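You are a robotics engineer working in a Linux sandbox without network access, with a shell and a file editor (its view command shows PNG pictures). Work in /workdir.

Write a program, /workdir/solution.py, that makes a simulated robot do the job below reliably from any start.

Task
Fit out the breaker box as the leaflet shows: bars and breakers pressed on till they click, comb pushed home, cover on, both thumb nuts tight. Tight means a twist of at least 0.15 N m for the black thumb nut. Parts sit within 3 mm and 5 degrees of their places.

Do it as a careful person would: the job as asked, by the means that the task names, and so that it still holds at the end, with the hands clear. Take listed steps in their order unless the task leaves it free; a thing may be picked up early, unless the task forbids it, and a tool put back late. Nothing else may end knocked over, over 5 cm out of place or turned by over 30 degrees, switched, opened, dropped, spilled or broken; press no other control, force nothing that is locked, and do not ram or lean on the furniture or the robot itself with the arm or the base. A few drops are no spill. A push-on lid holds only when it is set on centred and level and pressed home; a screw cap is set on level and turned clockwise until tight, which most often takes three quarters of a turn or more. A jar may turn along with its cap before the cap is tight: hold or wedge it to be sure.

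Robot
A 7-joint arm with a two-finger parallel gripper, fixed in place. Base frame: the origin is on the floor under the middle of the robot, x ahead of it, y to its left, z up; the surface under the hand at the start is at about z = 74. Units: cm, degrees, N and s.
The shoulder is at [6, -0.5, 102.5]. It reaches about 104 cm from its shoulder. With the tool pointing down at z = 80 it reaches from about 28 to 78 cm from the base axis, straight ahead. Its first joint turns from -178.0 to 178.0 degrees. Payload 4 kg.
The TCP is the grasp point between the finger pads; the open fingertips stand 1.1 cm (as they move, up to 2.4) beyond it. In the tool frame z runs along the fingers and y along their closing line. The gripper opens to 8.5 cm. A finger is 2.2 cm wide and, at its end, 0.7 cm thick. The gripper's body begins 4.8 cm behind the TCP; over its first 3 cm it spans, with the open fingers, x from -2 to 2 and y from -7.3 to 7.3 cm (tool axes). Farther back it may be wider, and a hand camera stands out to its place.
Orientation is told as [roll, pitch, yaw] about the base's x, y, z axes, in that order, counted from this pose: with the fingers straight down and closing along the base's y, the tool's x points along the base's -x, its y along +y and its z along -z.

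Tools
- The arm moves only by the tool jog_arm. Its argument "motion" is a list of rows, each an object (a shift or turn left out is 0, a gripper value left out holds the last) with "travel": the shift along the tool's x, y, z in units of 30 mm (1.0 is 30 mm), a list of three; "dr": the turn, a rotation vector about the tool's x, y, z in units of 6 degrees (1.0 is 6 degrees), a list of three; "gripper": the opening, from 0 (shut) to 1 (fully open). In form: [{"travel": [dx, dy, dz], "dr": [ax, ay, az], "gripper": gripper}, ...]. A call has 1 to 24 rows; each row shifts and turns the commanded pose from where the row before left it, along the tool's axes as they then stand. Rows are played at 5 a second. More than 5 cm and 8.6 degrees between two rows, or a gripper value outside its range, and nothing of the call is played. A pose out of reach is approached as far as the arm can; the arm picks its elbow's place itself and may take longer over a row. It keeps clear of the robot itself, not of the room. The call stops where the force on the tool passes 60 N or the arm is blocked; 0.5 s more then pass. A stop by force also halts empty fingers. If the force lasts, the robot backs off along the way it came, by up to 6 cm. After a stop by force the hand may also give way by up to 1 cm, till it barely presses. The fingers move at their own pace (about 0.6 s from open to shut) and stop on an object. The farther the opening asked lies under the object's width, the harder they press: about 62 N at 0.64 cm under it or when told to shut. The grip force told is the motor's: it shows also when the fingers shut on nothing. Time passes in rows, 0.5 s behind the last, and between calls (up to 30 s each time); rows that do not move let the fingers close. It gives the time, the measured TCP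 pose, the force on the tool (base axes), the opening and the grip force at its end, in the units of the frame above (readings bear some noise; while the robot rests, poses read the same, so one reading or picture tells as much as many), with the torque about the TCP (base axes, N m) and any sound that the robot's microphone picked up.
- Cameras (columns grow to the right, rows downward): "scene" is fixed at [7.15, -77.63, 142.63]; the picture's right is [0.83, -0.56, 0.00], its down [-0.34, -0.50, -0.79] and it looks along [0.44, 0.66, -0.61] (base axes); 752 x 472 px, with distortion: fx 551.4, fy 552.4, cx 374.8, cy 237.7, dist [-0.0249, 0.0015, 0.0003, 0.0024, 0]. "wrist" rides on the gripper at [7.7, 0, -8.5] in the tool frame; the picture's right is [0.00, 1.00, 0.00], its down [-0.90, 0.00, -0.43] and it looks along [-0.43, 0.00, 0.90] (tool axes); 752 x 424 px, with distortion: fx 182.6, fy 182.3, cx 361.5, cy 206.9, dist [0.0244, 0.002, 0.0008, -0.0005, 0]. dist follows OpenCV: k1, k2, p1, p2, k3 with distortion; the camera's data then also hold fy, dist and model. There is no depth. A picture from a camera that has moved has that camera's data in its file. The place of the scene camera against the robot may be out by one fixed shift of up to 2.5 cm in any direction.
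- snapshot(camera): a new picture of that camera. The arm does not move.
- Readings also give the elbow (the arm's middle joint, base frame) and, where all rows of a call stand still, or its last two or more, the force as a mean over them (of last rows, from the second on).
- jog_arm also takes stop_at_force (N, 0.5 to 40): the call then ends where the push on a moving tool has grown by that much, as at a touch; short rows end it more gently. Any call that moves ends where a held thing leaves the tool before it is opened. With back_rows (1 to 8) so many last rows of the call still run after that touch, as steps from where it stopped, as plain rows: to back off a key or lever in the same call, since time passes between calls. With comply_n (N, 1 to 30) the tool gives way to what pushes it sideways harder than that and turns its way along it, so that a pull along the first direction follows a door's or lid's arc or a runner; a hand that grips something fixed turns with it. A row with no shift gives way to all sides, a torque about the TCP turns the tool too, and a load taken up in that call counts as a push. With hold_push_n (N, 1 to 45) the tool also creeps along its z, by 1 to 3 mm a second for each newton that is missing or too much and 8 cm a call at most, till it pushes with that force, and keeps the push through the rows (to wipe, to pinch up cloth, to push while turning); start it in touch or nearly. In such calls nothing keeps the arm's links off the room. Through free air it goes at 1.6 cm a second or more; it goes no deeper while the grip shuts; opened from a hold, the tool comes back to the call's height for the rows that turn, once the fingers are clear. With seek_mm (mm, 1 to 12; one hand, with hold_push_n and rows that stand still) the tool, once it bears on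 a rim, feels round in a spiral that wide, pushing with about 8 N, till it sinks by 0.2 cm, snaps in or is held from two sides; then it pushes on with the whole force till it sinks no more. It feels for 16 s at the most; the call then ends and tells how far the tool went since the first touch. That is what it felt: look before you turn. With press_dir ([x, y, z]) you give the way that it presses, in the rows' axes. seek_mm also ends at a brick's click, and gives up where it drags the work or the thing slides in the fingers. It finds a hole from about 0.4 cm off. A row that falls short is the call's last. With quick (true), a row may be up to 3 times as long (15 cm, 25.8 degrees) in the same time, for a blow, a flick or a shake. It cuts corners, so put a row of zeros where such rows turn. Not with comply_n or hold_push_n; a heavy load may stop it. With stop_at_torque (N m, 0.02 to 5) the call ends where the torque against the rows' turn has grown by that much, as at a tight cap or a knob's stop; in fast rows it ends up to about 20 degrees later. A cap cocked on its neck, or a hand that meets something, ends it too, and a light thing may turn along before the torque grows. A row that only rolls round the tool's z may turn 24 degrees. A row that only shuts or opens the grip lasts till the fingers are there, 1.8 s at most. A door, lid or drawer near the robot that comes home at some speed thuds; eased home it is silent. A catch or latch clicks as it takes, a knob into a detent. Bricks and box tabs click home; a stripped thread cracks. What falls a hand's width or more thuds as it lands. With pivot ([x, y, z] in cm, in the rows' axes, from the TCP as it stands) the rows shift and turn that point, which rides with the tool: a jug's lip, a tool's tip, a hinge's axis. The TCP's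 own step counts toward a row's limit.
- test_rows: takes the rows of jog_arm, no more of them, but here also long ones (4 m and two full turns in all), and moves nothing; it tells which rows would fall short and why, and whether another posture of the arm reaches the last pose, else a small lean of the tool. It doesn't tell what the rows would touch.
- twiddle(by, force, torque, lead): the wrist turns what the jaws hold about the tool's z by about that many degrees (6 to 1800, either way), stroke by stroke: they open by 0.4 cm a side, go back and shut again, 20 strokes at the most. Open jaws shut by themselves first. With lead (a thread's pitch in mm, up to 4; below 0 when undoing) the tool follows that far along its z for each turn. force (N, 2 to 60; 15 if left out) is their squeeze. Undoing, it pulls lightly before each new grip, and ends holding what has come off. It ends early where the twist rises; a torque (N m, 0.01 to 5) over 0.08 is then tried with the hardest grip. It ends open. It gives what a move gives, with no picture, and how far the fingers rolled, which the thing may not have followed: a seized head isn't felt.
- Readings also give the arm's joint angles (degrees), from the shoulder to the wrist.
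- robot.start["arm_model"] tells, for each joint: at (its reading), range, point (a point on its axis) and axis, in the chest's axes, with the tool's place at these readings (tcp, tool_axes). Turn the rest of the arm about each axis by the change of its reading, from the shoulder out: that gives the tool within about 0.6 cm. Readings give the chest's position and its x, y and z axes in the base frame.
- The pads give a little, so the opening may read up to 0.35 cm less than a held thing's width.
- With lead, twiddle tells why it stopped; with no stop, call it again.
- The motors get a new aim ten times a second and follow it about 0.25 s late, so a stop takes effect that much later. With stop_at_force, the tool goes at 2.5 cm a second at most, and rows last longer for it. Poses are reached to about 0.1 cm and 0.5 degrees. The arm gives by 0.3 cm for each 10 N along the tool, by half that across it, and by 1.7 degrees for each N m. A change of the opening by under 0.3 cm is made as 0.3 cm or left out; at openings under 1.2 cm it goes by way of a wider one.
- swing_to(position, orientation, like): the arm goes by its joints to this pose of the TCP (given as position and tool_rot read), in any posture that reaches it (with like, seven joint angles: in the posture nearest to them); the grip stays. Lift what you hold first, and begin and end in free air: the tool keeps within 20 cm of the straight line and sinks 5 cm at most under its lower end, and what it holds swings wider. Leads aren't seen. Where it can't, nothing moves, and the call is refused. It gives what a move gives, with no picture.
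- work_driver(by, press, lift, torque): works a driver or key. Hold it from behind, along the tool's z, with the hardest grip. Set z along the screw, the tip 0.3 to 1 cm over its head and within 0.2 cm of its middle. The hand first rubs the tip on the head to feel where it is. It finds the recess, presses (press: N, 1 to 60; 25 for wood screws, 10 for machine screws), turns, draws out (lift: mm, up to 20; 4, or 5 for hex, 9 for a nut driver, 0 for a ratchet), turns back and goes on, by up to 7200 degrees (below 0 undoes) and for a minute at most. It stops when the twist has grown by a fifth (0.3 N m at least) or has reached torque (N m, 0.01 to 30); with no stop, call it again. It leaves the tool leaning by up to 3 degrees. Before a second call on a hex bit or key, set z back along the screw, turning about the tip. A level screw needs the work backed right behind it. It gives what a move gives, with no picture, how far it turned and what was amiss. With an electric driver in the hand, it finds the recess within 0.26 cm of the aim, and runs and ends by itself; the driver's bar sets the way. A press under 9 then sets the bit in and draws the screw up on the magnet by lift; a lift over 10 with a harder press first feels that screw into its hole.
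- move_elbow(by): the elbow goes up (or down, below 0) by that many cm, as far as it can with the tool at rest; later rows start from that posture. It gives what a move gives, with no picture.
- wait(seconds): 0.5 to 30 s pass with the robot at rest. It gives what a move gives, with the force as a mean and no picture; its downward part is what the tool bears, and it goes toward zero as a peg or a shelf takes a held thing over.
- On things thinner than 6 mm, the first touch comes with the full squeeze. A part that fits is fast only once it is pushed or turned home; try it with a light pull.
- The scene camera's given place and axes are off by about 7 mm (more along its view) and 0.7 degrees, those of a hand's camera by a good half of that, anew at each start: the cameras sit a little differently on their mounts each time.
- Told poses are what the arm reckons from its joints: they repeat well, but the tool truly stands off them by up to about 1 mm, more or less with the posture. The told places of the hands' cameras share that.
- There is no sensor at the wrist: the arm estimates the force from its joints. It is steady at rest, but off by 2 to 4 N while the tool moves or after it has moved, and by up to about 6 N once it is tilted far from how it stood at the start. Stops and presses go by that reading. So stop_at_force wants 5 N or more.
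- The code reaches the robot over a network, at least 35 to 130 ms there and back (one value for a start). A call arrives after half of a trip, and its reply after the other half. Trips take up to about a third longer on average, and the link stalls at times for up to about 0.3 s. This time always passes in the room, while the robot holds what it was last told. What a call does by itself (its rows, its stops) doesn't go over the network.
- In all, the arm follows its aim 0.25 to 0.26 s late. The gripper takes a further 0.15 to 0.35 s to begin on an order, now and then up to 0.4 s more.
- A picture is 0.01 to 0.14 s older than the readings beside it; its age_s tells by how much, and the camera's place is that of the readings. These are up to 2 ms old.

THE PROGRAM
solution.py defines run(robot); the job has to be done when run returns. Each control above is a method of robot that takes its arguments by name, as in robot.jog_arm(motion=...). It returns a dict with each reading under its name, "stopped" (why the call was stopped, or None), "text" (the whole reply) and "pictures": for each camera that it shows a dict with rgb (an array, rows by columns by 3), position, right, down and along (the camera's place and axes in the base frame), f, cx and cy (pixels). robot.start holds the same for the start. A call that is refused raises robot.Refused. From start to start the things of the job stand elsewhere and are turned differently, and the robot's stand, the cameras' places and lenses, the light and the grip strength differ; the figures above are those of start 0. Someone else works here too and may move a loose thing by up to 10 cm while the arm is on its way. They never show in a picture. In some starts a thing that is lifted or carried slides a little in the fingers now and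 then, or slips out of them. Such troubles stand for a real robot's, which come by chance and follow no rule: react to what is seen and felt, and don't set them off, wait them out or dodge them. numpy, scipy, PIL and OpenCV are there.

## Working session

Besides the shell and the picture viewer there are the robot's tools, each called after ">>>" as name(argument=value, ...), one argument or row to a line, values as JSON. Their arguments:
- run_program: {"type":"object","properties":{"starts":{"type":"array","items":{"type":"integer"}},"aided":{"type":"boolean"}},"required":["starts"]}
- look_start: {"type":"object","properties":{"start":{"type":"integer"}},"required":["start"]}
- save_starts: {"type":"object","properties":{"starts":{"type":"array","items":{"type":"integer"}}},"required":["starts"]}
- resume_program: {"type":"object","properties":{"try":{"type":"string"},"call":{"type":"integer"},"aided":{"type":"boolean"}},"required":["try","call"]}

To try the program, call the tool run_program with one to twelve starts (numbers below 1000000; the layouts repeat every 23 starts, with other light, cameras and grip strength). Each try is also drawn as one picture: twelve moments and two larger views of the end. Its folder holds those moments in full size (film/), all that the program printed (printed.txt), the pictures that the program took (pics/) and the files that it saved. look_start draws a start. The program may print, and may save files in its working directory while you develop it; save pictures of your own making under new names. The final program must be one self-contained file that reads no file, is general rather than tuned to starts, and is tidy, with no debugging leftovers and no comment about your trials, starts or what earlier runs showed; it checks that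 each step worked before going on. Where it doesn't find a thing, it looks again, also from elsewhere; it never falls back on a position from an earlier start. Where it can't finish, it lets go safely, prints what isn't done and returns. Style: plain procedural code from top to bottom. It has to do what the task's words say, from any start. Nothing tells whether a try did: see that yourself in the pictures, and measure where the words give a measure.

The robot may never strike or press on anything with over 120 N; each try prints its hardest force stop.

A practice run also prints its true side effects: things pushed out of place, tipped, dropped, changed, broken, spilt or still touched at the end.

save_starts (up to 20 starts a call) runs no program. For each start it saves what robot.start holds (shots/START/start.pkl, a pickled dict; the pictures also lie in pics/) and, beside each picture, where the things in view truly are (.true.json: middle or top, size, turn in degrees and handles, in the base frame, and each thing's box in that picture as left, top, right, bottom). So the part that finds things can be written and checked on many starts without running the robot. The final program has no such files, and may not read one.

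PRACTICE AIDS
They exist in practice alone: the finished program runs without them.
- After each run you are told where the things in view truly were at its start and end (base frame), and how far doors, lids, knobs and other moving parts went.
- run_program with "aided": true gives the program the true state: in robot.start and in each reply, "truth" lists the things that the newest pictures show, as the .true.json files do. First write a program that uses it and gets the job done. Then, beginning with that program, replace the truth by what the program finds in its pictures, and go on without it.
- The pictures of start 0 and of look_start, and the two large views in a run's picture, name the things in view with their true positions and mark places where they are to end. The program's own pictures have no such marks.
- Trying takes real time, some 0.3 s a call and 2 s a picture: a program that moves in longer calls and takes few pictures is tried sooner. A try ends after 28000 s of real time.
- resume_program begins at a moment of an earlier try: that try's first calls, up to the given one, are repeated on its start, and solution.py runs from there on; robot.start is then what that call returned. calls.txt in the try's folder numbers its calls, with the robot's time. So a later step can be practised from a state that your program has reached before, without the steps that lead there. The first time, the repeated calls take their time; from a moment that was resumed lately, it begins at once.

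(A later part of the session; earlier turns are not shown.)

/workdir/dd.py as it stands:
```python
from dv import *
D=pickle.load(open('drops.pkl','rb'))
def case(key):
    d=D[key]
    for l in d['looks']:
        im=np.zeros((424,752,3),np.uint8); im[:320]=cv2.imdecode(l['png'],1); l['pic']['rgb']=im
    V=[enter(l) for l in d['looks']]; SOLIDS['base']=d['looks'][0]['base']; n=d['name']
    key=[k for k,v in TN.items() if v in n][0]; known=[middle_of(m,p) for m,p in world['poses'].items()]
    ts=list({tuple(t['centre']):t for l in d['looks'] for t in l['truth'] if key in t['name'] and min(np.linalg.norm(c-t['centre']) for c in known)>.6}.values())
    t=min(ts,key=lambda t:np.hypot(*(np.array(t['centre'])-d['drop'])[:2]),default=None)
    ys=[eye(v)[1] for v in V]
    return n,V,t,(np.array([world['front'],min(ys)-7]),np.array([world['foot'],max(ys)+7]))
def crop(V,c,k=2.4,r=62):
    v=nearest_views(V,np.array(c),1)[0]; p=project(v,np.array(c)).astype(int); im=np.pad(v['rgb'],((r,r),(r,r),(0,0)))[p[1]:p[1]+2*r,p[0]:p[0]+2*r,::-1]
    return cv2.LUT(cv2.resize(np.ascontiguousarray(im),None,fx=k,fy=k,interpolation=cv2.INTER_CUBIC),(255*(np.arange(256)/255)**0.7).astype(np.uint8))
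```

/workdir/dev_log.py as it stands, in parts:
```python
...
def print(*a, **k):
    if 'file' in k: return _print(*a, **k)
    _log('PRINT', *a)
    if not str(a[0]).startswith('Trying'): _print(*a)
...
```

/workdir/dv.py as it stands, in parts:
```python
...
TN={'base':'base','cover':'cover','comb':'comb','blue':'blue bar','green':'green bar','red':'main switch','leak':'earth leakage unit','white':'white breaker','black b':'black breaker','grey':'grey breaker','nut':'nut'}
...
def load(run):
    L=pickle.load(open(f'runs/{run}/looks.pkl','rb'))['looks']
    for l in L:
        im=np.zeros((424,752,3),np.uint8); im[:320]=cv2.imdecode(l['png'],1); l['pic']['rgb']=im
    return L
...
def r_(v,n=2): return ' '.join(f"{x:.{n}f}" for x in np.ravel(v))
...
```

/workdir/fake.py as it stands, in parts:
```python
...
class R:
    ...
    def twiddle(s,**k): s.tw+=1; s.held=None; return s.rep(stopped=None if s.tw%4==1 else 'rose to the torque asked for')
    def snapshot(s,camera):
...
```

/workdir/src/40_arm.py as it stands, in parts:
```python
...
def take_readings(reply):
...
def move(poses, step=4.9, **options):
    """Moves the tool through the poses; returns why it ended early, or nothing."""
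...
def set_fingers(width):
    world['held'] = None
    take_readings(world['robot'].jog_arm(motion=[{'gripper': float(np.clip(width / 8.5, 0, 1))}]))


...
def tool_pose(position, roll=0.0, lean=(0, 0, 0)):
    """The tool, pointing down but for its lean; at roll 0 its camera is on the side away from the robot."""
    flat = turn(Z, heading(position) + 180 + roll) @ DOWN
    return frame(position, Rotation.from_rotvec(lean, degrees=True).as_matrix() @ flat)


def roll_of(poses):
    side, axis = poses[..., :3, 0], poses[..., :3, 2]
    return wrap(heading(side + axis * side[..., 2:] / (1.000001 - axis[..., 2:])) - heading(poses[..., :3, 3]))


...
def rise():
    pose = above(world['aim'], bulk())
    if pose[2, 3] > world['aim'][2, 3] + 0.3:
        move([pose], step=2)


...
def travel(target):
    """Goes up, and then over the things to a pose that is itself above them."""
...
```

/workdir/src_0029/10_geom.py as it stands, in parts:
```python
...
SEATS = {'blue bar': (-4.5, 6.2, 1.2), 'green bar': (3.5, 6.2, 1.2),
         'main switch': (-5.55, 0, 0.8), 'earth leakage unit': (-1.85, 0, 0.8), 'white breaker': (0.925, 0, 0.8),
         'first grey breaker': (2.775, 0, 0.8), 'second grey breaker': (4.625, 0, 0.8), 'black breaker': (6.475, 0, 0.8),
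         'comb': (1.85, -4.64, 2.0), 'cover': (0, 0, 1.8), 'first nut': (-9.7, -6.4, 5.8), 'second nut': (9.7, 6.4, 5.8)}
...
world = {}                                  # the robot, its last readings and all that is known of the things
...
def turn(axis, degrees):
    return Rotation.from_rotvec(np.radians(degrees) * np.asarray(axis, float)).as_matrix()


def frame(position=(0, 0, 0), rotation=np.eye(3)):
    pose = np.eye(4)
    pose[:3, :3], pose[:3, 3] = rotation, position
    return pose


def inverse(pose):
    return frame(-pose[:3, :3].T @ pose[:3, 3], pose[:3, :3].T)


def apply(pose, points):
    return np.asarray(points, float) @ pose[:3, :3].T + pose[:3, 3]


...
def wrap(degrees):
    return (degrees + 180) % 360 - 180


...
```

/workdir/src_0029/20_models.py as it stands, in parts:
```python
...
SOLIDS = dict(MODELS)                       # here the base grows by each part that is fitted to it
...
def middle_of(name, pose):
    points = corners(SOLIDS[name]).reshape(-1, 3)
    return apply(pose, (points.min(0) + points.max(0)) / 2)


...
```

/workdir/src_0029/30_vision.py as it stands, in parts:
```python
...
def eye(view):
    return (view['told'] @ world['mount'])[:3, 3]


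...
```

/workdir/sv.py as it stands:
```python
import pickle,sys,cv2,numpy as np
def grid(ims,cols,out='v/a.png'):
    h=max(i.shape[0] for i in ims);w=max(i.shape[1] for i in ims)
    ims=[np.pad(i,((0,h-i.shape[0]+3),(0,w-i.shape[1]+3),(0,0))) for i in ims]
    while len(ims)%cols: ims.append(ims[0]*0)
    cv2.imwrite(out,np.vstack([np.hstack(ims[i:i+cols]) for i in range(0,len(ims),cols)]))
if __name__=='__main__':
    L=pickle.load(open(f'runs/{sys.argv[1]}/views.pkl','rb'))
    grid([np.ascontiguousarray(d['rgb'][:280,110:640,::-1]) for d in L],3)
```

View /workdir/runs/032_start66/film.png

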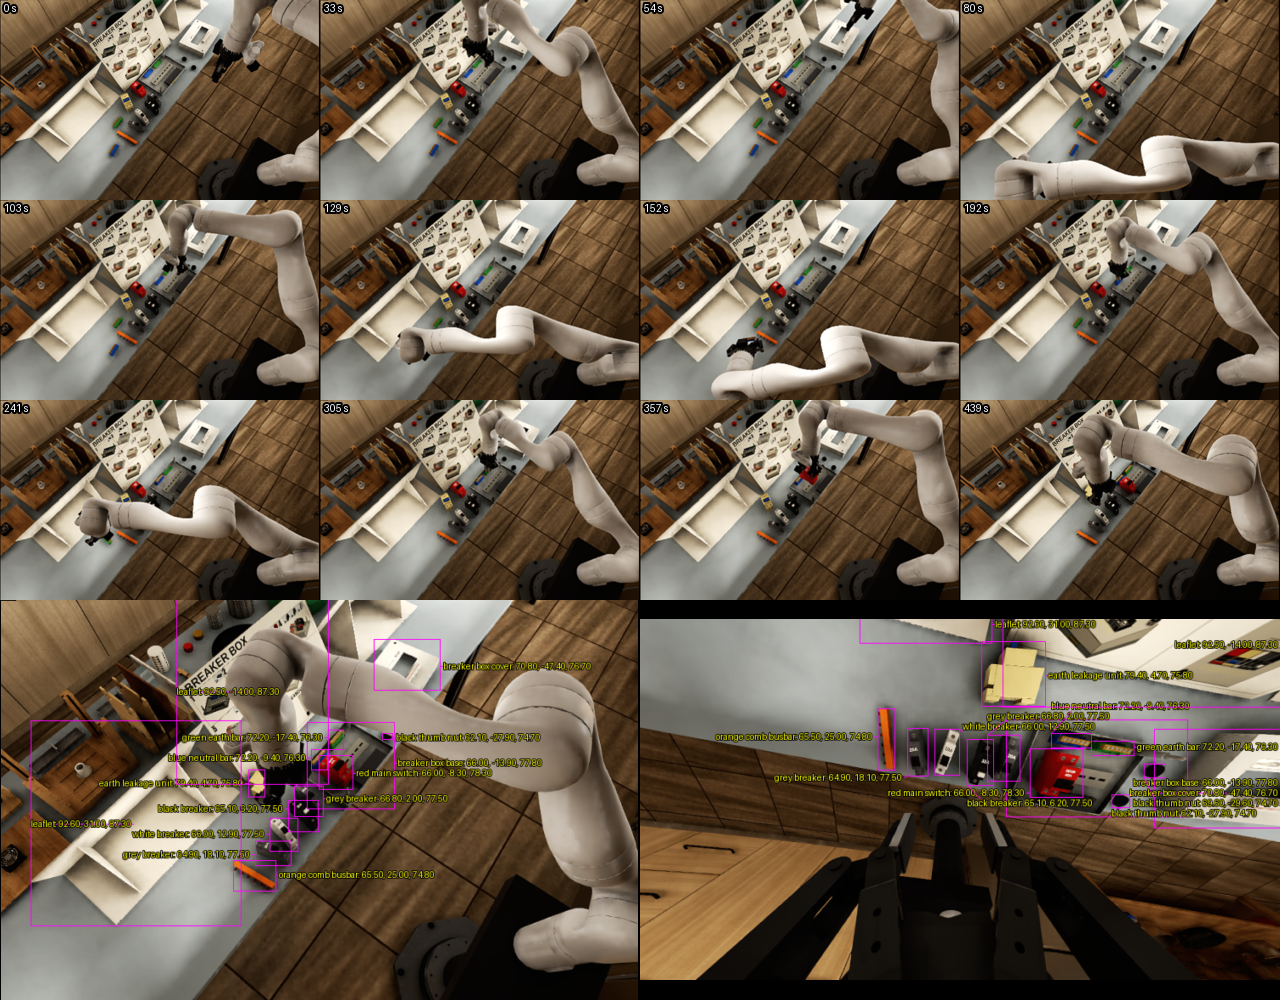

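```bash
cd /workdir; export OMP_NUM_THREADS=1 OPENBLAS_NUM_THREADS=1; cat > chk.py <<'EOF'
from dv import *
import re
for run in sorted(glob.glob(f'runs/{sys.argv[1]}_*')):
    L=pickle.load(open(run+'/looks.pkl','rb'))['looks']; T={}
    for l in L:
        b=[t for t in l['truth'] if 'base' in t['name']]
        if not b: continue
        B=frame(np.array(b[0]['centre'])-3.8*Z,turn(Z,b[0]['yaw']))
        for t in l['truth']:
            for k,n in TN.items():
                if k in t['name'] and n in('comb','blue bar','green bar','cover'): T[n]=(apply(inverse(B),t['centre'])-SEATS[n]-middle_of(n,np.eye(4)),wrap(2*(t['yaw']-b[0]['yaw']))/2,t['tilt'])
    tw=[re.findall(r'\[([^\]]*)\]',l)[-1].split(',')[-1]+('T' if 'torque asked' in l else '') for l in open(run+'/log.txt') if ' twiddle ' in l]
    print(run[9:],' | '.join(f"{n[:3]} {r_(v[0])} {v[1]:.0f}" for n,v in sorted(T.items())),''.join('T' if 'T' in x else '.' for x in tw))
EOF
python chk.py 032; grep twiddle runs/032_start46/log.txt | cut -c1-260; sed -n '/===== white/,/===== first/p' runs/032_start53/log.txt | cut -c1-200
```

```text
start46 blu -0.04 -0.00 -0.06 0 | com 0.05 0.06 -0.00 0 | cov -0.10 -0.01 -0.05 0 | gre -0.03 0.06 -0.06 0 ..TT..TTT
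start47 blu 0.00 -0.00 -0.06 0 | com -0.25 -0.56 -0.00 -3 | cov 0.00 -0.10 -0.05 0 | gre 0.00 -0.00 -0.06 0 ..TT..TTT
start48 blu 0.10 0.00 -0.06 0 | com -0.05 -0.06 -0.00 0 | cov 0.00 -0.10 -0.05 -1 | gre 0.10 -0.10 -0.06 0 ..TT..TTT
start49 blu -0.01 0.02 -0.06 0 | com 0.02 -0.03 -0.00 0 | cov 0.00 -0.10 -0.05 0 | gre -0.01 -0.04 -0.06 0 ..TT..TTT
start50 blu 0.01 -0.02 -0.06 0 | com 0.18 0.00 -0.00 0 | cov -0.10 0.00 -0.05 0 | gre 0.01 0.04 -0.06 0 ..TT..TTT
start52 blu 0.02 -0.06 -0.06 0 | com 0.03 -0.06 -0.00 0 | cov 0.00 0.00 -0.05 0 | gre 0.03 -0.08 -0.06 -1 ..TT..TTT
start53 blu 0.08 -0.02 -0.06 0 | com 0.04 -0.02 -0.00 0 | cov -0.08 -0.11 -0.05 0 | gre 0.07 0.04 -0.06 0 ..TT..TTT
start57 blu -0.10 0.00 -0.06 0 | com 0.05 -0.06 -0.00 0 | cov -0.10 0.00 -0.05 0 | gre -0.10 0.00 -0.06 0 ..TT..TTT
start60 blu 0.00 0.00 -0.06 0 | com 0.05 0.04 -0.00 0 | cov -0.10 0.00 -0.05 0 | gre 0.00 0.00 -0.06 -1 ..TT..TTT
start62 blu 0.00 0.10 -0.06 0 | com 0.05 0.04 -0.00 0 | cov 0.00 0.00 -0.05 0 | gre 0.00 0.00 -0.06 0 ..TT..TTT
start63 blu 0.00 0.00 -0.06 0 | com -0.05 0.04 -0.00 0 | cov 0.00 0.00 -0.05 0 | gre 0.00 0.00 -0.06 0 ..TT..TTT
start66 blu 0.00 0.00 -0.06 0 | com -40.75 3.74 -2.00 -83 | cov 33.50 4.80 -1.85 5 | gre 0.00 0.00 -0.06 0 
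 530   979 twiddle {'by': 1080, 'lead': 1, 'torque': 0.3} None 930.0 6 [51.83, -7.66, 82.6] [0.9, 0.1, -33.9] [0.16, 0.18, 0.01]
 533  1041 twiddle {'by': 1080, 'lead': 1, 'torque': 0.3} None 720.0 5 [51.84, -7.69, 82.56] [-0.3, 0.2, -34.1] [0.06, 0.06, -0.03]
 536  1096 twiddle {'by': 1080, 'lead': 1, 'torque': 0.3} the twist at the wrist rose to the torque asked for 502.0 5 [51.94, -7.61, 82.71] [-0.1, -0.4, 38.8] [0.09, -0.08, -0.04]
 539  1109 twiddle {'by': 1080, 'lead': 1, 'torque': 0.3} the twist at the wrist rose to the torque asked for 1.0 2 [51.92, -7.64, 82.83] [0.0, 0.1, 36.5] [0.27, 0.31, -0.12]
 564  1210 twiddle {'by': 1080, 'lead': 1, 'torque': 0.3} None 830.0 6 [63.27, -27.9, 82.73] [0.0, 0.1, -23.6] [0.0, -0.03, -0.04]
 567  1284 twiddle {'by': 1080, 'lead': 1, 'torque': 0.3} None 900.0 6 [63.38, -27.88, 82.59] [-0.2, 0.1, -24.1] [0.17, 0.23, 0.02]
 570  1336 twiddle {'by': 1080, 'lead': 1, 'torque': 0.3} the twist at the wrist rose to the torque asked for 431.0 5 [63.41, -27.91, 82.73] [0.3, 0.3, 119.6] [0.09, 0.49, -0.27]
 573  1349 twiddle {'by': 1080, 'lead': 1, 'torque': 0.3} the twist at the wrist rose to the torque asked for 1.0 2 [63.4, -27.92, 82.74] [0.1, 0.1, 116.5] [0.07, 0.18, -0.04]
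 582  1374 twiddle {'by': 1080, 'lead': 1, 'torque': 0.3} the twist at the wrist rose to the torque asked for 1.0 2 [51.99, -7.7, 82.75] [0.1, -0.2, 162.9] [0.18, -0.1, 0.04]
 222   360 ===== white breaker
 224   360 GRIP white breaker w4.5 at 55 28 81 t0 r70 > seat t0 r-101
 228   368 look#34 True white breaker q0.87/131 d[0.01 0.02 -0.00 /0.0 0.0 0.0] err[0.05 0.15 0.05 -0]
 230   372 lower 0.04 F 0 -0 0 xy -0.01 0.04
 231   374 shut 4.49
 236   382 look#35 True white breaker* q0.88/93 d[0.21 -0.02 -0.00 /0.1 0.0 -0.0] err[0.09 0.14 0.04 0] | base q0.82/558 d[0.03 -0.00 0.00 /0.0 0.0 -0.0] err[0.07 0.16 0.00 0]
 238   388 lower -0.05 F -0 -2 -1 xy -0.02 0.03
 240   389 look#36 True white breaker* q0.82/58 d[-0.01 -0.01 0.00 /0.0 0.0 0.0] err[0.11 0.14 -0.06 0] | base q0.85/833 d[-0.04 0.00 0.00 /0.0 -0.0 0.0] err[0.06 0.11 0.00 0]
 243   393 lower 0.02 F -1 -1 -1 xy 0.06 0.02
 245   395 lower 1.04 F -1 -0 -1 xy 0.03 -0.04
 248   398 lower 0.05 F 1 -1 1 xy 0.12 -0.01
 250   401 lower 1.06 F 2 0 0 xy 0.08 0.03
 253   404 lower -0.01 F -0 -0 0 xy -0.06 -0.10
 255   406 lower 1.06 F -2 2 -0 xy -0.05 0.16
 258   409 lower 0.10 F 1 -0 2 xy 0.10 -0.11
 260   411 lower 1.07 F 2 2 1 xy 0.11 -0.03
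 261   412 PRINT Trying again: the white breaker did not click
 266   420 look#37 True white breaker* q0.84/116 d[-0.37 -0.05 -0.56 /-0.4 1.6 -0.1] err[-0.02 0.11 0.01 1]
 267   426 lower 0.11 F -2 -1 4 xy 0.03 -0.03
 271   428 GRIP white breaker w4.5 at 67 16 81 t0 r47 > seat t0 r-102
 275   431 look#38 True white breaker q0.88/133 d[0.01 0.02 -0.00 /0.0 0.0 -0.0] err[-0.04 0.08 0.05 -0]
 277   435 lower -0.03 F -1 -0 -1 xy -0.00 -0.05
 278   437 shut 4.49
 282   445 look#39 True white breaker* q0.87/93 d[0.17 -0.04 0.00 /-0.0 0.0 -0.1] err[0.06 0.19 -0.02 -0] | base q0.83/546 d[0.00 -0.03 -0.00 /0.0 -0.0 0.1] err[0.06 0.15 0.00 0]
 284   450 lower -0.05 F -0 -0 -1 xy 0.01 0.00
 286   451 look#40 True white breaker* q0.81/54 d[-0.04 0.02 0.00 /-0.0 0.0 0.0] err[0.10 0.10 -0.05 -0] | base q0.78/829 d[-0.02 0.02 0.00 /0.0 -0.0 0.0] err[0.04 0.13 0.00 0]
 289   455 lower -0.04 F 0 0 -0 xy -0.07 -0.03
 291   458 lower 0.47 F -0 -1 0 xy 0.03 0.00
 294   462 heard snap F [-11.7, -1.4, 35.9]
 295   463 press True sank 0.15 F -5 -1 12 at 0.96 -0.01 0.72 /0.1 -0.1 -0.1
 297   467 ===== first grey breaker
```

```bash
cd /workdir; export OMP_NUM_THREADS=1 OPENBLAS_NUM_THREADS=1; sed -n '/===== comb/,/===== first nut/p' runs/032_start47/log.txt | cut -c1-230; cat > x.py <<'EOF'
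from dv import *
L=pickle.load(open('runs/032_start47/looks.pkl','rb'))['looks']
for i,l in enumerate(L):
    if i>=40: print(i,l['call'],[(t['name'][:10],t['centre'],t['yaw'],t['tilt']) for t in l['truth'] if 'comb' in t['name'] or 'base' in t['name']])
EOF
python x.py | head -24
```

```text
 350   564 ===== comb
 352   564 GRIP comb w1.3 at 74 29 77 t13 r66 > seat t0 r100
 357   572 look#47 True comb q0.44/105 d[0.02 -0.21 0.00 /0.0 -0.0 0.2] err[-0.15 0.01 -0.00 0]
 359   579 lower -0.04 F -2 -2 0 xy -0.09 0.09
 360   580 shut 1.37
 364   586 look#48 True comb* q0.86/44 d[0.15 0.04 0.00 /-0.0 0.0 0.0] err[0.09 -0.13 -0.03 -0] | base q0.76/726 d[0.01 0.03 -0.00 /0.0 0.0 -0.0] err[0.02 -0.05 0.01 -0]
 366   593 lower -0.06 F -1 -2 0 xy 0.03 -0.01
 368   594 look#49 True comb* q0.91/59 d[0.05 -0.04 0.00 /-0.0 0.0 0.0] err[0.02 -0.13 -0.05 -0] | base q0.74/687 d[0.00 -0.01 0.00 /-0.0 0.0 0.1] err[0.02 -0.05 0.01 -0]
 370   599 lower 0.29 F 0 -1 1 xy 0.07 0.01
 375   610 lower 0.04 F -1 -1 -1 xy -0.08 -0.02
 380   617 look#50 True base q0.82/958 d[0.02 0.02 0.00 /0.0 -0.0 -0.1] err[0.03 -0.08 0.01 -0] | comb q0.94/39 d[-0.03 0.04 -0.00 /0.0 -0.0 -0.2] err[0.05 -0.07 0.01 -0]
 380   617 ===== cover
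 382   617 GRIP cover w1.4 at 61 -46 81 t8 r-44 > seat t8 r97
 386   627 look#51 True cover q0.87/393 d[-0.04 -0.07 0.00 /-0.0 0.0 0.2] err[0.02 -0.09 0.06 -0]
 388   632 lower 0.01 F 0 -1 -0 xy -0.02 0.05
 389   633 shut 1.4
 393   641 look#52 True cover* q0.79/415 d[0.15 0.02 -0.02 /0.1 -0.2 -0.1] err[0.01 0.00 0.02 -0] | base q0.87/246 d[-0.04 -0.02 0.00 /-0.0 -0.0 -0.1] err[0.01 -0.04 0.01 -0]
 395   647 lower -0.01 F -1 -0 -3 xy 0.04 0.02
 397   648 look#53 True cover* q0.85/412 d[0.04 -0.00 -0.00 /-0.0 -0.0 0.0] err[0.05 -0.04 0.04 -0] | base q0.67/192 d[-0.00 0.02 -0.00 /0.0 -0.0 -0.1] err[0.03 -0.03 0.01 -0]
 400   655 lower -0.05 F -2 -1 -0 xy -0.01 0.03
 403   659 shut 0.0
 405   663 lower 0.49 F -2 -0 0 xy -0.00 0.05
 406   666 rub z -0.02 F -1 -0 1
 409   672 lower 0.34 F -2 -2 0 xy 0.02 0.01
 412   677 lower 0.49 F -1 -1 1 xy 0.01 -0.00
 413   682 rub z -0.17 F -1 1 1
 416   687 lower 0.32 F -1 0 1 xy -0.05 0.01
 419   692 lower 0.31 F -1 -0 0 xy -0.00 0.01
 422   697 lower 0.30 F -1 -0 1 xy 0.01 0.00
 423   698 ===== first nut
40 285 [('breaker bo', [67.4, -9.0, 77.8], -90.0, 0), ('orange com', [75.0, 29.0, 74.8], -93.0, 0)]
41 301 [('breaker bo', [67.4, -9.0, 77.8], -90.0, 0), ('orange com', [75.0, 29.0, 74.8], -93.0, 0)]
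42 308 [('breaker bo', [67.4, -9.0, 77.8], -90.0, 0), ('orange com', [75.0, 29.0, 74.8], -93.0, 0)]
43 312 [('breaker bo', [67.4, -9.0, 77.8], -90.0, 0), ('orange com', [75.0, 29.0, 74.8], -93.0, 0)]
44 328 [('breaker bo', [67.4, -9.0, 77.8], -90.0, 0), ('orange com', [75.0, 29.0, 74.8], -93.0, 0)]
45 335 [('breaker bo', [67.4, -9.0, 77.8], -90.0, 0), ('orange com', [75.0, 29.0, 74.8], -93.0, 0)]
46 339 [('breaker bo', [67.4, -9.0, 77.8], -90.0, 0), ('orange com', [75.0, 29.0, 74.8], -93.0, 0)]
47 357 [('breaker bo', [67.4, -9.0, 77.8], -90.0, 0), ('orange com', [75.0, 29.0, 74.8], -93.0, 0)]
48 364 [('breaker bo', [67.4, -9.0, 77.8], -90.0, 0), ('orange com', [61.5, -10.9, 84.0], -90.0, 1)]
49 368 [('breaker bo', [67.4, -9.0, 77.8], -90.0, 0), ('orange com', [61.5, -10.8, 77.7], -90.0, 1)]
50 380 [('breaker bo', [67.4, -9.0, 77.8], -90.0, 0), ('orange com', [63.1, -10.8, 76.8], -90.0, 0)]
51 386 [('breaker bo', [67.4, -9.0, 77.8], -90.0, 0), ('orange com', [63.1, -10.8, 76.8], -90.0, 0)]
52 393 [('breaker bo', [67.4, -9.0, 77.8], -90.0, 0), ('orange com', [63.1, -10.8, 76.8], -90.0, 0)]
53 397 [('breaker bo', [67.4, -9.0, 77.8], -90.0, 0), ('orange com', [63.1, -10.8, 76.8], -90.0, 0)]
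54 430 [('breaker bo', [67.4, -9.0, 77.8], -90.0, 0), ('orange com', [63.1, -10.8, 76.8], -90.0, 0)]
55 437 [('breaker bo', [67.4, -9.0, 77.8], -90.0, 0), ('orange com', [63.1, -10.8, 76.8], -90.0, 0)]
56 441 [('breaker bo', [67.4, -9.0, 77.8], -90.0, 0), ('orange com', [63.1, -10.8, 76.8], -90.0, 0)]
57 464 [('breaker bo', [67.4, -9.0, 77.8], -90.0, 0), ('orange com', [62.6, -10.6, 76.8], -93.0, 0)]
58 471 [('breaker bo', [67.4, -9.0, 77.8], -90.0, 0), ('orange com', [62.6, -10.6, 76.8], -93.0, 0)]
59 475 [('breaker bo', [67.4, -9.0, 77.8], -90.0, 0), ('orange com', [62.6, -10.6, 76.8], -93.0, 0)]
60 495 [('breaker bo', [67.4, -9.0, 77.8], -90.0, 0), ('orange com', [62.6, -10.6, 76.8], -93.0, 0)]
```

```bash
cd /workdir; sed -n '/===== first nut/,/===== second nut/p' runs/032_start47/log.txt | cut -c1-230; awk '$1>=436 && $1<=464' runs/032_start47/joints.txt | sed 's/\[[^]]*,[^]]*,[^]]*,[^]]*,[^]]*,[^]]*,[^]]*\]//' | cut -c1-170
```

```text
 423   698 ===== first nut
 425   698 GRIP first nut w2.5 at 68 -25 77 t0 r-100 > seat t0 r-1
 430   708 look#54 True first nut q0.69/24 d[0.02 0.02 0.00 /0.0 -0.0 0.0] err[0.05 0.01 -0.00]
 432   714 lower 0.10 F -1 -0 0 xy 0.04 0.04
 433   716 shut 2.44
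 437   722 look#55 True first nut* q0.58/22 d[-0.05 -0.02 0.00 /0.0 -0.0 0.0] err[0.02 0.00 0.03] | base q0.72/608 d[0.11 -0.00 0.00 /-0.0 -0.0 0.2] err[0.01 -0.04 0.01 -0]
 439   728 lower -0.04 F 0 -1 -0 xy 0.01 -0.04
 441   729 look#56 True first nut* q0.70/24 d[-0.02 0.02 0.00 /0.0 -0.0 0.0] err[0.06 0.00 -0.03] | base q0.74/641 d[-0.01 0.01 0.00 /-0.0 -0.0 0.0] err[0.02 -0.03 0.01 -0]
 444   736 lower 0.29 F -2 -2 -1 xy -0.04 0.01
 447   800 twiddle {'by': 1080, 'lead': 1, 'torque': 0.3} None 910.0 6 [61.03, 0.73, 82.45] [0.8, -0.3, -10.3] [0.05, -0.36, -0.07]
 450   874 twiddle {'by': 1080, 'lead': 1, 'torque': 0.3} None 900.0 6 [61.02, 0.77, 82.51] [0.0, -0.1, -10.7] [0.08, -0.14, 0.0]
 453   924 twiddle {'by': 1080, 'lead': 1, 'torque': 0.3} the twist at the wrist rose to the torque asked for 367.0 5 [61.03, 0.77, 82.59] [0.5, 0.2, 152.0] [0.1, -0.28, -0.1]
 456   937 twiddle {'by': 1080, 'lead': 1, 'torque': 0.3} the twist at the wrist rose to the torque asked for 0.0 2 [61.0, 0.79, 82.78] [0.0, -0.2, 151.5] [0.21, -0.14, -0.11]
 458   939 ===== second nut
436 wait 0 722.3 [61.09, 0.84, 86.04] [0.2, -0.3, 179.7]  [-1.1, -0.9, -1.1] 2.44
438 jog_arm 1 726.4 [61.03, 0.66, 86.08] [-0.1, 0.2, 179.6]  [-0.9, -1.2, -2.4] 2.44
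439 jog_arm 4 727.8 [61.01, 0.67, 85.08] [0.0, 0.1, 179.6]  [0.3, -0.9, -0.1] 2.44
440 wait 0 728.9 [61.01, 0.66, 85.08] [0.0, 0.2, 179.7]  [0.3, -0.5, -0.4] 2.44
442 jog_arm 1 733.0 [60.94, 0.78, 85.08] [0.0, 0.2, 179.7]  [0.5, -1.5, -0.4] 2.44
443 jog_arm 1 733.8 [60.95, 0.76, 85.1] [0.0, 0.2, 179.6]  [0.4, -1.5, -0.4] 2.44
444 jog_arm 5 735.9 [60.97, 0.75, 83.11] [0.0, -0.2, 179.9]  [-2.1, -2.3, -0.6] 2.41
445 jog_arm 1 736.9 [60.97, 0.75, 83.1] [0.0, -0.2, 179.9]  [-2.0, -2.2, -1.3] 3.67
446 jog_arm 1 737.7 [61.12, 0.69, 82.75] [0.0, -0.2, 179.9]  [-1.3, 0.1, -0.9] 3.67
447 twiddle 0 800.4 [61.03, 0.73, 82.45] [0.8, -0.3, -10.3]  [-2.0, -0.5, -1.2] 3.56
448 jog_arm 1 801.2 [61.03, 0.73, 82.45] [0.8, -0.3, -10.3]  [-2.0, -0.5, -1.2] 3.56
449 jog_arm 1 802.0 [61.02, 0.67, 82.78] [0.1, -0.1, -10.3]  [-1.0, 0.0, -1.8] 3.56
450 twiddle 0 874.0 [61.02, 0.77, 82.51] [0.0, -0.1, -10.7]  [-0.9, -1.0, -1.2] 3.56
451 jog_arm 1 874.8 [61.02, 0.77, 82.51] [0.0, -0.1, -10.7]  [-0.9, -1.0, -1.2] 3.56
452 jog_arm 1 875.6 [60.91, 0.75, 82.75] [0.1, -0.1, -10.7]  [-1.1, -0.2, -1.6] 3.56
453 twiddle 0 923.7 [61.03, 0.77, 82.59] [0.5, 0.2, 152.0]  [-1.7, -0.9, -1.1] 3.56
454 jog_arm 1 924.5 [61.03, 0.77, 82.59] [0.5, 0.2, 152.0]  [-1.7, -0.8, -1.0] 3.56
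455 jog_arm 1 925.3 [60.93, 0.72, 82.82] [0.2, -0.2, 152.0]  [-2.3, -0.7, -0.2] 3.56
456 twiddle 0 936.8 [61.0, 0.79, 82.78] [0.0, -0.2, 151.5]  [-0.3, -1.4, -2.4] 3.56
457 jog_arm 1 937.6 [61.0, 0.79, 82.78] [0.0, -0.2, 151.5]  [-0.4, -1.4, -2.4] 3.56
458 jog_arm 2 938.6 [61.01, 0.79, 85.6] [0.0, -0.2, 151.5]  [-1.2, -0.7, -2.7] 3.56
461 jog_arm 1 939.6 [61.0, 0.79, 85.59] [0.0, -0.2, 151.5]  [-0.9, -0.8, -1.9] 3.56
462 jog_arm 6 941.5 [56.06, -11.41, 85.52] [-0.1, -0.1, -179.6]  [-0.6, -1.6, -0.6] 3.56
463 wait 0 942.6 [56.06, -11.42, 85.55] [-0.1, -0.1, -179.7]  [-0.5, -0.9, -1.0] 3.56
```

```bash
cd /workdir; export OMP_NUM_THREADS=1 OPENBLAS_NUM_THREADS=1; cat > x.py <<'EOF'
from dv import *
for run in sorted(glob.glob('runs/025_*')+glob.glob('runs/030_*')+glob.glob('runs/032_*')):
    P=pickle.load(open(run+'/looks.pkl','rb')); L=P['looks']; c0=P['states'].get('cover',(9999,))[0]; out=[]; last=None
    n1=P['states'].get('first nut',(9999,))[0]; n2=P['states'].get('second nut',(9999,))[0]
    for l in L:
        if l['call']<c0-1 and '030' not in run: continue
        b=[t for t in l['truth'] if 'base' in t['name']]; c=[t for t in l['truth'] if 'comb' in t['name']]
        if not b or not c: continue
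        s=(tuple(b[0]['centre']),b[0]['yaw'],tuple(c[0]['centre']),c[0]['yaw'])
        if last and s!=last: out.append(f"[{l['call']}{'c' if l['call']<n1 else 'n1' if l['call']<n2+8 else 'n2'} b {r_(np.subtract(s[0],last[0])[:2],1)} {s[1]-last[1]:.0f} c {r_(np.subtract(s[2],last[2])[:2],1)} {s[3]-last[3]:.0f}]")
        last=s
    print(run[5:],*out)
EOF
python x.py
```

```text
025_start1
025_start13
025_start21 [510n1 b 0.0 0.0 0 c -0.1 0.0 0]
025_start31
025_start33
025_start35
025_start38
025_start41
025_start42
025_start45
025_start5
025_start55
030_start31 [440n1 b 0.0 0.0 0 c -0.1 0.0 0]
032_start46 [578n2 b 0.0 0.0 0 c 0.1 0.0 0]
032_start47 [464n1 b 0.0 0.0 0 c -0.5 0.2 -3]
032_start48
032_start49
032_start50
032_start52
032_start53
032_start57 [509n1 b 0.0 0.0 0 c 0.0 -0.1 0]
032_start60
032_start62
032_start63
032_start66
```

```bash
cd /workdir; cat probe.py build.py; sed -n '436,458p' runs/032_start47/calls.txt | cut -c1-260; ls runs/032_start47 runs/032_start47/film
```

```text
"""probe.py run lookidx body.py : src + restored state of a look + body"""
import sys,glob,pickle,base64,zlib
run,i,body=sys.argv[1:4]
L=pickle.load(open(f'runs/{run}/looks.pkl','rb'))['looks']; l=L[int(i)]
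s=''.join(open(f).read() for f in sorted(glob.glob('src/*.py')))
s+=f"\nimport pickle,base64,zlib\nST,BASE=pickle.loads(zlib.decompress(base64.b64decode({base64.b64encode(zlib.compress(pickle.dumps((l['world'],l['base']))))!r})))\n"
s+="def restore(robot):\n    world.update(ST); world.update(robot=robot,held=None); SOLIDS['base']=BASE; take_readings(robot.wait(seconds=0.5)); world['aim']=world['tcp']\n"
s+='\n'.join(sys.argv[4:])+'\n'+open(body).read()
open('solution.py','w').write(s); compile(s,'solution.py','exec')
"""build.py [final] [until=NAME] [resume=RUN:NAME]"""
import sys,glob,pickle,base64,zlib
a=dict((x.split('=')+[''])[:2] for x in sys.argv[1:])
s=''.join(open(f).read() for f in sorted(glob.glob('src/*.py')))
if 'final' not in a:
    s+=open('dev_log.py').read()+f"_UNTIL = {a.get('until')!r}\n_RESUME = None\n_DROP = {int(a.get('drop',0))}\n"
    if 'resume' in a:
        r,n=a['resume'].split(':'); st=pickle.load(open(f'runs/{r}/looks.pkl','rb'))['states'][n]; print('resume at call',st[0])
        s+=f"import base64 as _b, zlib as _z\n_RESUME = _pk.loads(_z.decompress(_b.b64decode({base64.b64encode(zlib.compress(pickle.dumps(st)))!r})))\n"
open('solution.py','w').write(s); compile(s,'solution.py','exec')
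436 722.3 s wait
437 722.4 s snapshot
438 726.4 s jog_arm
439 727.8 s jog_arm
440 728.9 s wait
441 729.0 s snapshot
442 733.0 s jog_arm
443 733.8 s jog_arm
444 735.9 s jog_arm
445 736.9 s jog_arm
446 737.7 s jog_arm
447 800.4 s twiddle
448 801.2 s jog_arm
449 802.0 s jog_arm
450 874.0 s twiddle
451 874.8 s jog_arm
452 875.6 s jog_arm
453 923.7 s twiddle
454 924.5 s jog_arm
455 925.3 s jog_arm
456 936.8 s twiddle
457 937.6 s jog_arm
458 938.6 s jog_arm
runs/032_start47:
calls.txt
film
film.png
joints.txt
log.txt
looks.pkl
pics
printed.txt
solution.py

runs/032_start47/film:
00_0s.png
01_50s.png
02_89s.png
03_118s.png
04_170s.png
05_245s.png
06_343s.png
07_473s.png
08_655s.png
09_800s.png
10_1031s.png
11_1198s.png
```

```bash
cd /workdir; export OMP_NUM_THREADS=1 OPENBLAS_NUM_THREADS=1; cat > body.py <<'EOF'
def tr(robot,tag):
    T=robot.snapshot(camera='wrist')['truth']
    print(tag,[(t['name'].split()[-1][:4],t['centre'],t['yaw']) for t in T if any(k in t['name'] for k in('comb','base')) or 'nut' in t['name'] and t['centre'][2]>78])
def run(robot):
    world.update(ST); world.update(robot=robot,held=None); SOLIDS['base']=BASE; take_readings(robot.start); world['aim']=world['tcp']; p=world['tcp'][:3,3].copy()
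    for k in range(4):
        r=robot.twiddle(by=1080,lead=1,torque=.3); take_readings(r); world['aim']=world['tcp']
        print(r['position'],r['fingers rolled'],r.get('heard'))
        tr(robot,k)
        set_fingers(3.7); move([tool_pose([[61.02,.67,82.78],[60.91,.75,82.75],[60.93,.72,82.82],[61,.79,82.78]][k],roll_of(world['aim']))],step=.5)
EOF
python probe.py 032_start47 56 body.py
```

```text
(no output)
```

>>> resume_program(
  try="032_start47",
  call=446,
  aided=true,
)

```text
start 47: the program crashed; ended at 801 s after 3 calls; force stops 0; side effects: none; picture: runs/033_start47/film.png
truly, at the start (base frame, cm): breaker box base middle [68.5, -9.0, 77.8], turned -90.0 degrees; orange comb busbar middle [75.0, 29.0, 74.8], turned -93.0 degrees; breaker box cover middle [65.2, -45.8, 76.7], turned 100.0 degrees; red main switch middle [71.9, 8.6, 77.5], turned -94.0 degrees; earth leakage unit middle [73.5, 15.0, 77.5], turned -90.0 degrees; white breaker middle [60.7, 17.4, 77.5], turned -93.0 degrees; grey breaker middle [60.2, 7.7, 77.5], turned -80.0 degrees; grey breaker middle [63.0, 23.8, 77.5], turned -118.0 degrees; black breaker middle [62.2, 12.7, 77.5], turned -89.0 degrees; blue neutral bar middle [56.3, -1.4, 74.7], turned 68.0 degrees; green earth bar middle [68.6, 36.5, 74.7], turned -147.0 degrees; black thumb nut middle [56.0, -11.3, 74.7], turned 175.0 degrees; black thumb nut middle [67.5, -24.9, 74.7], turned 18.0 degrees
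truly, at the end (base frame, cm): breaker box base middle [67.4, -9.0, 77.8], turned -90.0 degrees; breaker box cover middle [67.3, -9.0, 78.5], turned -90.0 degrees; red main switch middle [67.4, -3.4, 78.3], turned -90.0 degrees; grey breaker middle [67.4, -11.8, 78.3], turned -90.0 degrees; grey breaker middle [67.4, -13.6, 78.3], turned -90.0 degrees; black breaker middle [67.4, -15.5, 78.3], turned -90.0 degrees; black thumb nut middle [56.0, -11.3, 74.7], turned 175.0 degrees; black thumb nut middle [61.0, 0.7, 80.8], turned -47.0 degrees; leaflet middle [87.4, -9.0, 87.3], turned -90.0 degrees; leaflet middle [87.6, 36.0, 87.3], turned 90.0 degrees
[61.06, 0.72, 82.59] 910.0 None
0 [('base', [67.4, -9.0, 77.8], -90.0), ('busb', [63.1, -10.8, 76.8], -90.0), ('nut', [61.0, 0.7, 80.8], -47.0)]
Traceback (most recent call last):
  File "solution.py", line 1516, in run
    set_fingers(3.7); move([tool_pose([[61.02,.67,82.78],[60.91,.75,82.75],[60.93,.72,82.82],[61,.79,82.78]][k],roll_of(world['aim']))],step=.5)
                            ~~~~~~~~~^^^^^^^^^^^^^^^^^^^^^^^^^^^^^^^^^^^^^^^^^^^^^^^^^^^^^^^^^^^^^^^^^^^^^^^^^^^^^^^^^^^^^^^^^^^^^^^^^
  File "solution.py", line 744, in tool_pose
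    flat = turn(Z, heading(position) + 180 + roll) @ DOWN
                   ~~~~~~~^^^^^^^^^^
  File "solution.py", line 80, in heading
    return np.degrees(np.arctan2(vector[..., 1], vector[..., 0]))
                                 ~~~~~~^^^^^^^^
TypeError: list indices must be integers or slices, not tuple
```

```bash
cd /workdir; export OMP_NUM_THREADS=1 OPENBLAS_NUM_THREADS=1; cat > body.py <<'EOF'
def tr(robot,tag):
    T=robot.snapshot(camera='wrist')['truth']
    print(tag,*[f"{t['name'].split()[-1][:4]} {t['centre']} {t['yaw']:.0f}" for t in T if any(k in t['name'] for k in('comb','base','black b')) or 'nut' in t['name'] and t['centre'][2]>78])
def run(robot):
    world.update(ST); world.update(robot=robot,held=None); SOLIDS['base']=BASE; take_readings(robot.start); world['aim']=world['tcp']
    def go(dx,dy,z=82.75): set_fingers(3.7); move([tool_pose(np.array([61.03+dx,.75+dy,z]),roll_of(world['aim']))],step=.5)
    def tw(tag,**k):
        r=robot.twiddle(**k); take_readings(r); world['aim']=world['tcp']; tr(robot,f"{tag} {r['fingers rolled']} {str(r['stopped'])[:12]} {r['position']}")
    go(.3,0); tw('x+.3',by=450,lead=1,torque=.3)
    go(0,.3); tw('y+.3',by=450,lead=1,torque=.3)
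    for d in((.3,.3),(-.3,-.3)):
        go(*d)
        for k in range(3): set_fingers(0); F=world['force']; set_fingers(3.7)
        tr(robot,f'shut {d} {F}')
    for k in range(3): go(0,0); tw('mid',by=1080 if k==0 else 600,lead=1,torque=.3)
    for d in((0,0),(.25,0),(0,.25)): go(*d); tw(f'tight {d}',by=300,lead=1,torque=.3)
EOF
python probe.py 032_start47 56 body.py
```

```text
(no output)
```

>>> resume_program(
  try="032_start47",
  call=446,
  aided=true,
)

```text
start 47: the program ran to its end; ended at 1003 s after 50 calls; force stops 0; side effects: none; picture: runs/034_start47/film.png
truly, at the start (base frame, cm): breaker box base middle [68.5, -9.0, 77.8], turned -90.0 degrees; orange comb busbar middle [75.0, 29.0, 74.8], turned -93.0 degrees; breaker box cover middle [65.2, -45.8, 76.7], turned 100.0 degrees; red main switch middle [71.9, 8.6, 77.5], turned -94.0 degrees; earth leakage unit middle [73.5, 15.0, 77.5], turned -90.0 degrees; white breaker middle [60.7, 17.4, 77.5], turned -93.0 degrees; grey breaker middle [60.2, 7.7, 77.5], turned -80.0 degrees; grey breaker middle [63.0, 23.8, 77.5], turned -118.0 degrees; black breaker middle [62.2, 12.7, 77.5], turned -89.0 degrees; blue neutral bar middle [56.3, -1.4, 74.7], turned 68.0 degrees; green earth bar middle [68.6, 36.5, 74.7], turned -147.0 degrees; black thumb nut middle [56.0, -11.3, 74.7], turned 175.0 degrees; black thumb nut middle [67.5, -24.9, 74.7], turned 18.0 degrees
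truly, at the end (base frame, cm): breaker box base middle [67.4, -9.0, 77.8], turned -90.0 degrees; breaker box cover middle [67.3, -8.9, 78.5], turned -90.0 degrees; red main switch middle [67.4, -3.4, 78.3], turned -90.0 degrees; earth leakage unit middle [67.4, -7.1, 78.3], turned -90.0 degrees; white breaker middle [67.4, -9.9, 78.3], turned -90.0 degrees; grey breaker middle [67.4, -11.7, 78.3], turned -90.0 degrees; black thumb nut middle [56.0, -11.3, 74.7], turned 175.0 degrees; black thumb nut middle [61.0, 0.7, 80.5], turned 100.0 degrees; leaflet middle [87.4, -9.0, 87.3], turned -90.0 degrees; leaflet middle [87.6, 36.0, 87.3], turned 90.0 degrees
x+.3 450.0 None [61.02, 0.77, 82.64] base [67.4, -9.0, 77.8] -90 nut [61.0, 0.7, 81.0] 51
y+.3 450.0 None [61.05, 0.74, 82.64] base [67.4, -9.0, 77.8] -90 brea [67.4, -15.5, 78.3] -90 nut [61.0, 0.7, 80.8] -38
shut (0.3, 0.3) [-2.2  1.6 -0.9] base [67.4, -9.0, 77.8] -90 brea [67.4, -15.5, 78.3] -90 nut [61.0, 0.7, 80.8] -38
shut (-0.3, -0.3) [-1.4  4.  -0.6] base [67.4, -9.0, 77.8] -90 brea [67.4, -15.4, 78.3] -90 nut [61.0, 0.7, 80.8] -37
mid 910.0 None [61.01, 0.73, 82.56] base [67.4, -9.0, 77.8] -90 brea [67.4, -15.4, 78.3] -90 nut [61.0, 0.7, 80.6] 133
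mid 372.0 the twist at [61.0, 0.81, 82.74] base [67.4, -9.0, 77.8] -90 brea [67.4, -15.4, 78.3] -90 nut [61.0, 0.8, 80.5] 109
mid 1.0 the twist at [61.09, 0.73, 82.74] base [67.4, -9.0, 77.8] -90 nut [61.0, 0.8, 80.5] 107
tight (0, 0) 1.0 the twist at [61.09, 0.72, 82.75] base [67.4, -9.0, 77.8] -90 nut [61.0, 0.8, 80.5] 104
tight (0.25, 0) 0.0 the twist at [61.16, 0.63, 82.8] base [67.4, -9.0, 77.8] -90 nut [61.0, 0.8, 80.5] 102
tight (0, 0.25) 1.0 the twist at [60.91, 0.85, 82.77] base [67.4, -9.0, 77.8] -90 nut [61.0, 0.7, 80.5] 100
```

```bash
cd /workdir; export OMP_NUM_THREADS=1 OPENBLAS_NUM_THREADS=1; cat > x.py <<'EOF'
from dv import *
import re
for run in sorted(glob.glob('runs/02[345]_*')+glob.glob('runs/032_*')):
    L=pickle.load(open(run+'/looks.pkl','rb'))['looks']; log=open(run+'/log.txt').read().split('\n')
    first={}; g=None
    for s in log:
        m=re.match(r' *(\d+) +\d+ GRIP (.*?) w\d',s)
        if m: g=m.group(2)
        m=re.match(r' *(\d+) +\d+ shut',s)
        if m and g: first.setdefault(g,int(m.group(1)))
    last={}
    for l in L:
        for t in l['truth']:
            n=[v for k,v in TN.items() if k in t['name']]
            if not n or n[0] in('grey breaker','nut'): continue
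            n=n[0]
            if n in last and l['call']<first.get(n,9999) and np.linalg.norm(np.subtract(t['centre'],last[n][0]['centre']))>.25:
                print(run[5:],n,'calls',last[n][1],l['call'],'first grip',first.get(n),r_(np.subtract(t['centre'],last[n][0]['centre']),1),t['yaw']-last[n][0]['yaw'],'tcp',r_(l['world']['tcp'][:3,3]-t['centre'],0))
            last[n]=(t,l['call'])
EOF
python x.py
```

```text
024_start13 white breaker calls 51 62 first grip None 0.0 -0.9 0.0 -8.0 tcp -2 0 15
024_start3 main switch calls 96 113 first grip 193 -0.4 -4.9 0.0 1.0 tcp -10 39 8
024_start5 comb calls 410 417 first grip 432 -1.9 -6.1 0.0 -1.0 tcp -12 -2 18
024_start7 main switch calls 155 171 first grip 189 -3.4 -3.3 0.0 -1.0 tcp 3 3 8
032_start46 green bar calls 68 77 first grip 156 0.0 -0.3 0.0 -1.0 tcp -13 19 18
032_start48 main switch calls 80 96 first grip 158 -2.0 2.3 0.0 1.0 tcp 1 25 8
```

```bash
cd /workdir; awk '$1>=385 && $1<=434' runs/024_start5/log.txt | cut -c1-150 | head -20; cat > body.py <<'EOF'
def run(robot):
    world.update(ST); world.update(robot=robot,held=None); SOLIDS['base']=BASE; take_readings(robot.start); world['aim']=world['tcp']
    set_fingers(3.7); rise(); travel(tool_pose(np.array([54.,-9,92])))
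    print([(t['centre'],t['yaw']) for t in robot.snapshot(camera='wrist')['truth'] if 'comb' in t['name']])
EOF
python probe.py 032_start47 56 body.py; tail -2 runs/034_start47/calls.txt
```

```text
 387   677 look#52 True black breaker* q0.79/74 d[-0.24 0.09 -0.00 /-0.1 0.1 -0.0] err[0.03 0.14 0.09 -0] | base q0.73/290 d[0.01 -0.03 0.00 /-0.0 0.0
 389   689 lower 0.02 F -1 -2 -1 xy 0.03 0.03
 391   690 look#53 True black breaker* q0.77/77 d[0.02 0.02 -0.00 /-0.0 0.0 0.0] err[0.01 0.10 0.03 -0] | base q0.74/357 d[0.01 0.03 0.00 /-0.0 -0.0 -
 394   698 lower -0.05 F -0 -2 -1 xy -0.02 0.04
 396   701 lower 0.52 F -1 -3 1 xy 0.01 -0.12
 399   705 heard snap F [-11.3, -3.5, 33.0]
 400   706 press True sank 0.11 F -4 -4 12 at 6.42 0.03 0.81 /-0.1 0.0 0.0
 402   709 ===== comb
 404   709 GRIP comb w1.2 at 66 50 78 t20 r48 > seat t15 r86
 410   723 look#54 True comb q0.59/98 d[-0.06 -0.06 0.00 /0.0 -0.0 0.5] err[0.01 0.01 -0.00 -0]
 412   729 lower 0.65 F -4 -2 6 xy -0.01 0.11
 413   730 PRINT Trying again: the fingers missed the comb
 414   731 SEARCH ['comb']
 423   740 find comb q0.67 65.6 44.4 74.8 up 0 -0 1 yaw -93
 425   740 GRIP comb w1.2 at 65 44 77 t13 r52 > seat t0 r86
 429   746 look#58 True comb q0.66/93 d[-0.09 0.00 0.00 /0.0 -0.0 -0.3] err[0.06 0.11 0.00 0]
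 431   752 lower 0.02 F -2 -2 -0 xy 0.01 0.05
 432   754 shut 0.0
 433   755 PRINT Trying again: the fingers missed the comb
 434   756 SEARCH ['comb']
495 1003.0 s twiddle
496 1003.1 s snapshot
```

>>> resume_program(
  try="034_start47",
  call=496,
  aided=true,
)

```text
start 47: the program ran to its end; ended at 1007 s after 4 calls; force stops 0; side effects: none; picture: runs/035_start47/film.png
truly, at the start (base frame, cm): breaker box base middle [68.5, -9.0, 77.8], turned -90.0 degrees; orange comb busbar middle [75.0, 29.0, 74.8], turned -93.0 degrees; breaker box cover middle [65.2, -45.8, 76.7], turned 100.0 degrees; red main switch middle [71.9, 8.6, 77.5], turned -94.0 degrees; earth leakage unit middle [73.5, 15.0, 77.5], turned -90.0 degrees; white breaker middle [60.7, 17.4, 77.5], turned -93.0 degrees; grey breaker middle [60.2, 7.7, 77.5], turned -80.0 degrees; grey breaker middle [63.0, 23.8, 77.5], turned -118.0 degrees; black breaker middle [62.2, 12.7, 77.5], turned -89.0 degrees; blue neutral bar middle [56.3, -1.4, 74.7], turned 68.0 degrees; green earth bar middle [68.6, 36.5, 74.7], turned -147.0 degrees; black thumb nut middle [56.0, -11.3, 74.7], turned 175.0 degrees; black thumb nut middle [67.5, -24.9, 74.7], turned 18.0 degrees
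truly, at the end (base frame, cm): breaker box base middle [67.4, -9.0, 77.8], turned -90.0 degrees; breaker box cover middle [67.3, -8.9, 78.5], turned -90.0 degrees; red main switch middle [67.4, -3.4, 78.3], turned -90.0 degrees; earth leakage unit middle [67.4, -7.1, 78.3], turned -90.0 degrees; white breaker middle [67.4, -9.9, 78.3], turned -90.0 degrees; grey breaker middle [67.4, -11.7, 78.3], turned -90.0 degrees; grey breaker middle [67.4, -13.6, 78.3], turned -90.0 degrees; black breaker middle [67.3, -15.4, 78.3], turned -90.0 degrees; black thumb nut middle [56.0, -11.3, 74.7], turned 175.0 degrees; black thumb nut middle [61.0, 0.7, 80.5], turned 100.0 degrees; leaflet middle [87.4, -9.0, 87.3], turned -90.0 degrees
[]
```

```bash
cd /workdir; export OMP_NUM_THREADS=1 OPENBLAS_NUM_THREADS=1
sed -i 's/p=project(v,np.array(c)).astype(int); im=/p=np.clip(project(v,np.array(c)).astype(int),0,[751,423]); im=/' dd.py; cat > x.py <<'EOF'
from dd import *
print(list(D)[:3])
ims=[]
for k in '4/219 8/97 11/20 16/126 18/60 18/86 22/161 22/45 17/43 11/91 7/37 11/83 4/287 17/188 18/121'.split():
    n,V,t,area=case('031/'+k); im=crop(V,t['centre'],2,62); cv2.putText(im,k+' '+n[:12],(3,12),0,.45,(0,255,255)); ims.append(im)
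cv2.imwrite('v/a.png',np.vstack([np.hstack(ims[i:i+5]) for i in (0,5,10)]))
EOF
python x.py
```

```text
['031/11/15', '031/11/20', '031/11/72']Traceback (most recent call last):
  File "/workdir/x.py", line 5, in <module>
    n,V,t,area=case('031/'+k); im=crop(V,t['centre'],2,62); cv2.putText(im,k+' '+n[:12],(3,12),0,.45,(0,255,255)); ims.append(im)
               ~~~~^^^^^^^^^^
  File "/workdir/dd.py", line 4, in case
    d=D[key]
      ~^^^^^
KeyError: '031/16/126'
```

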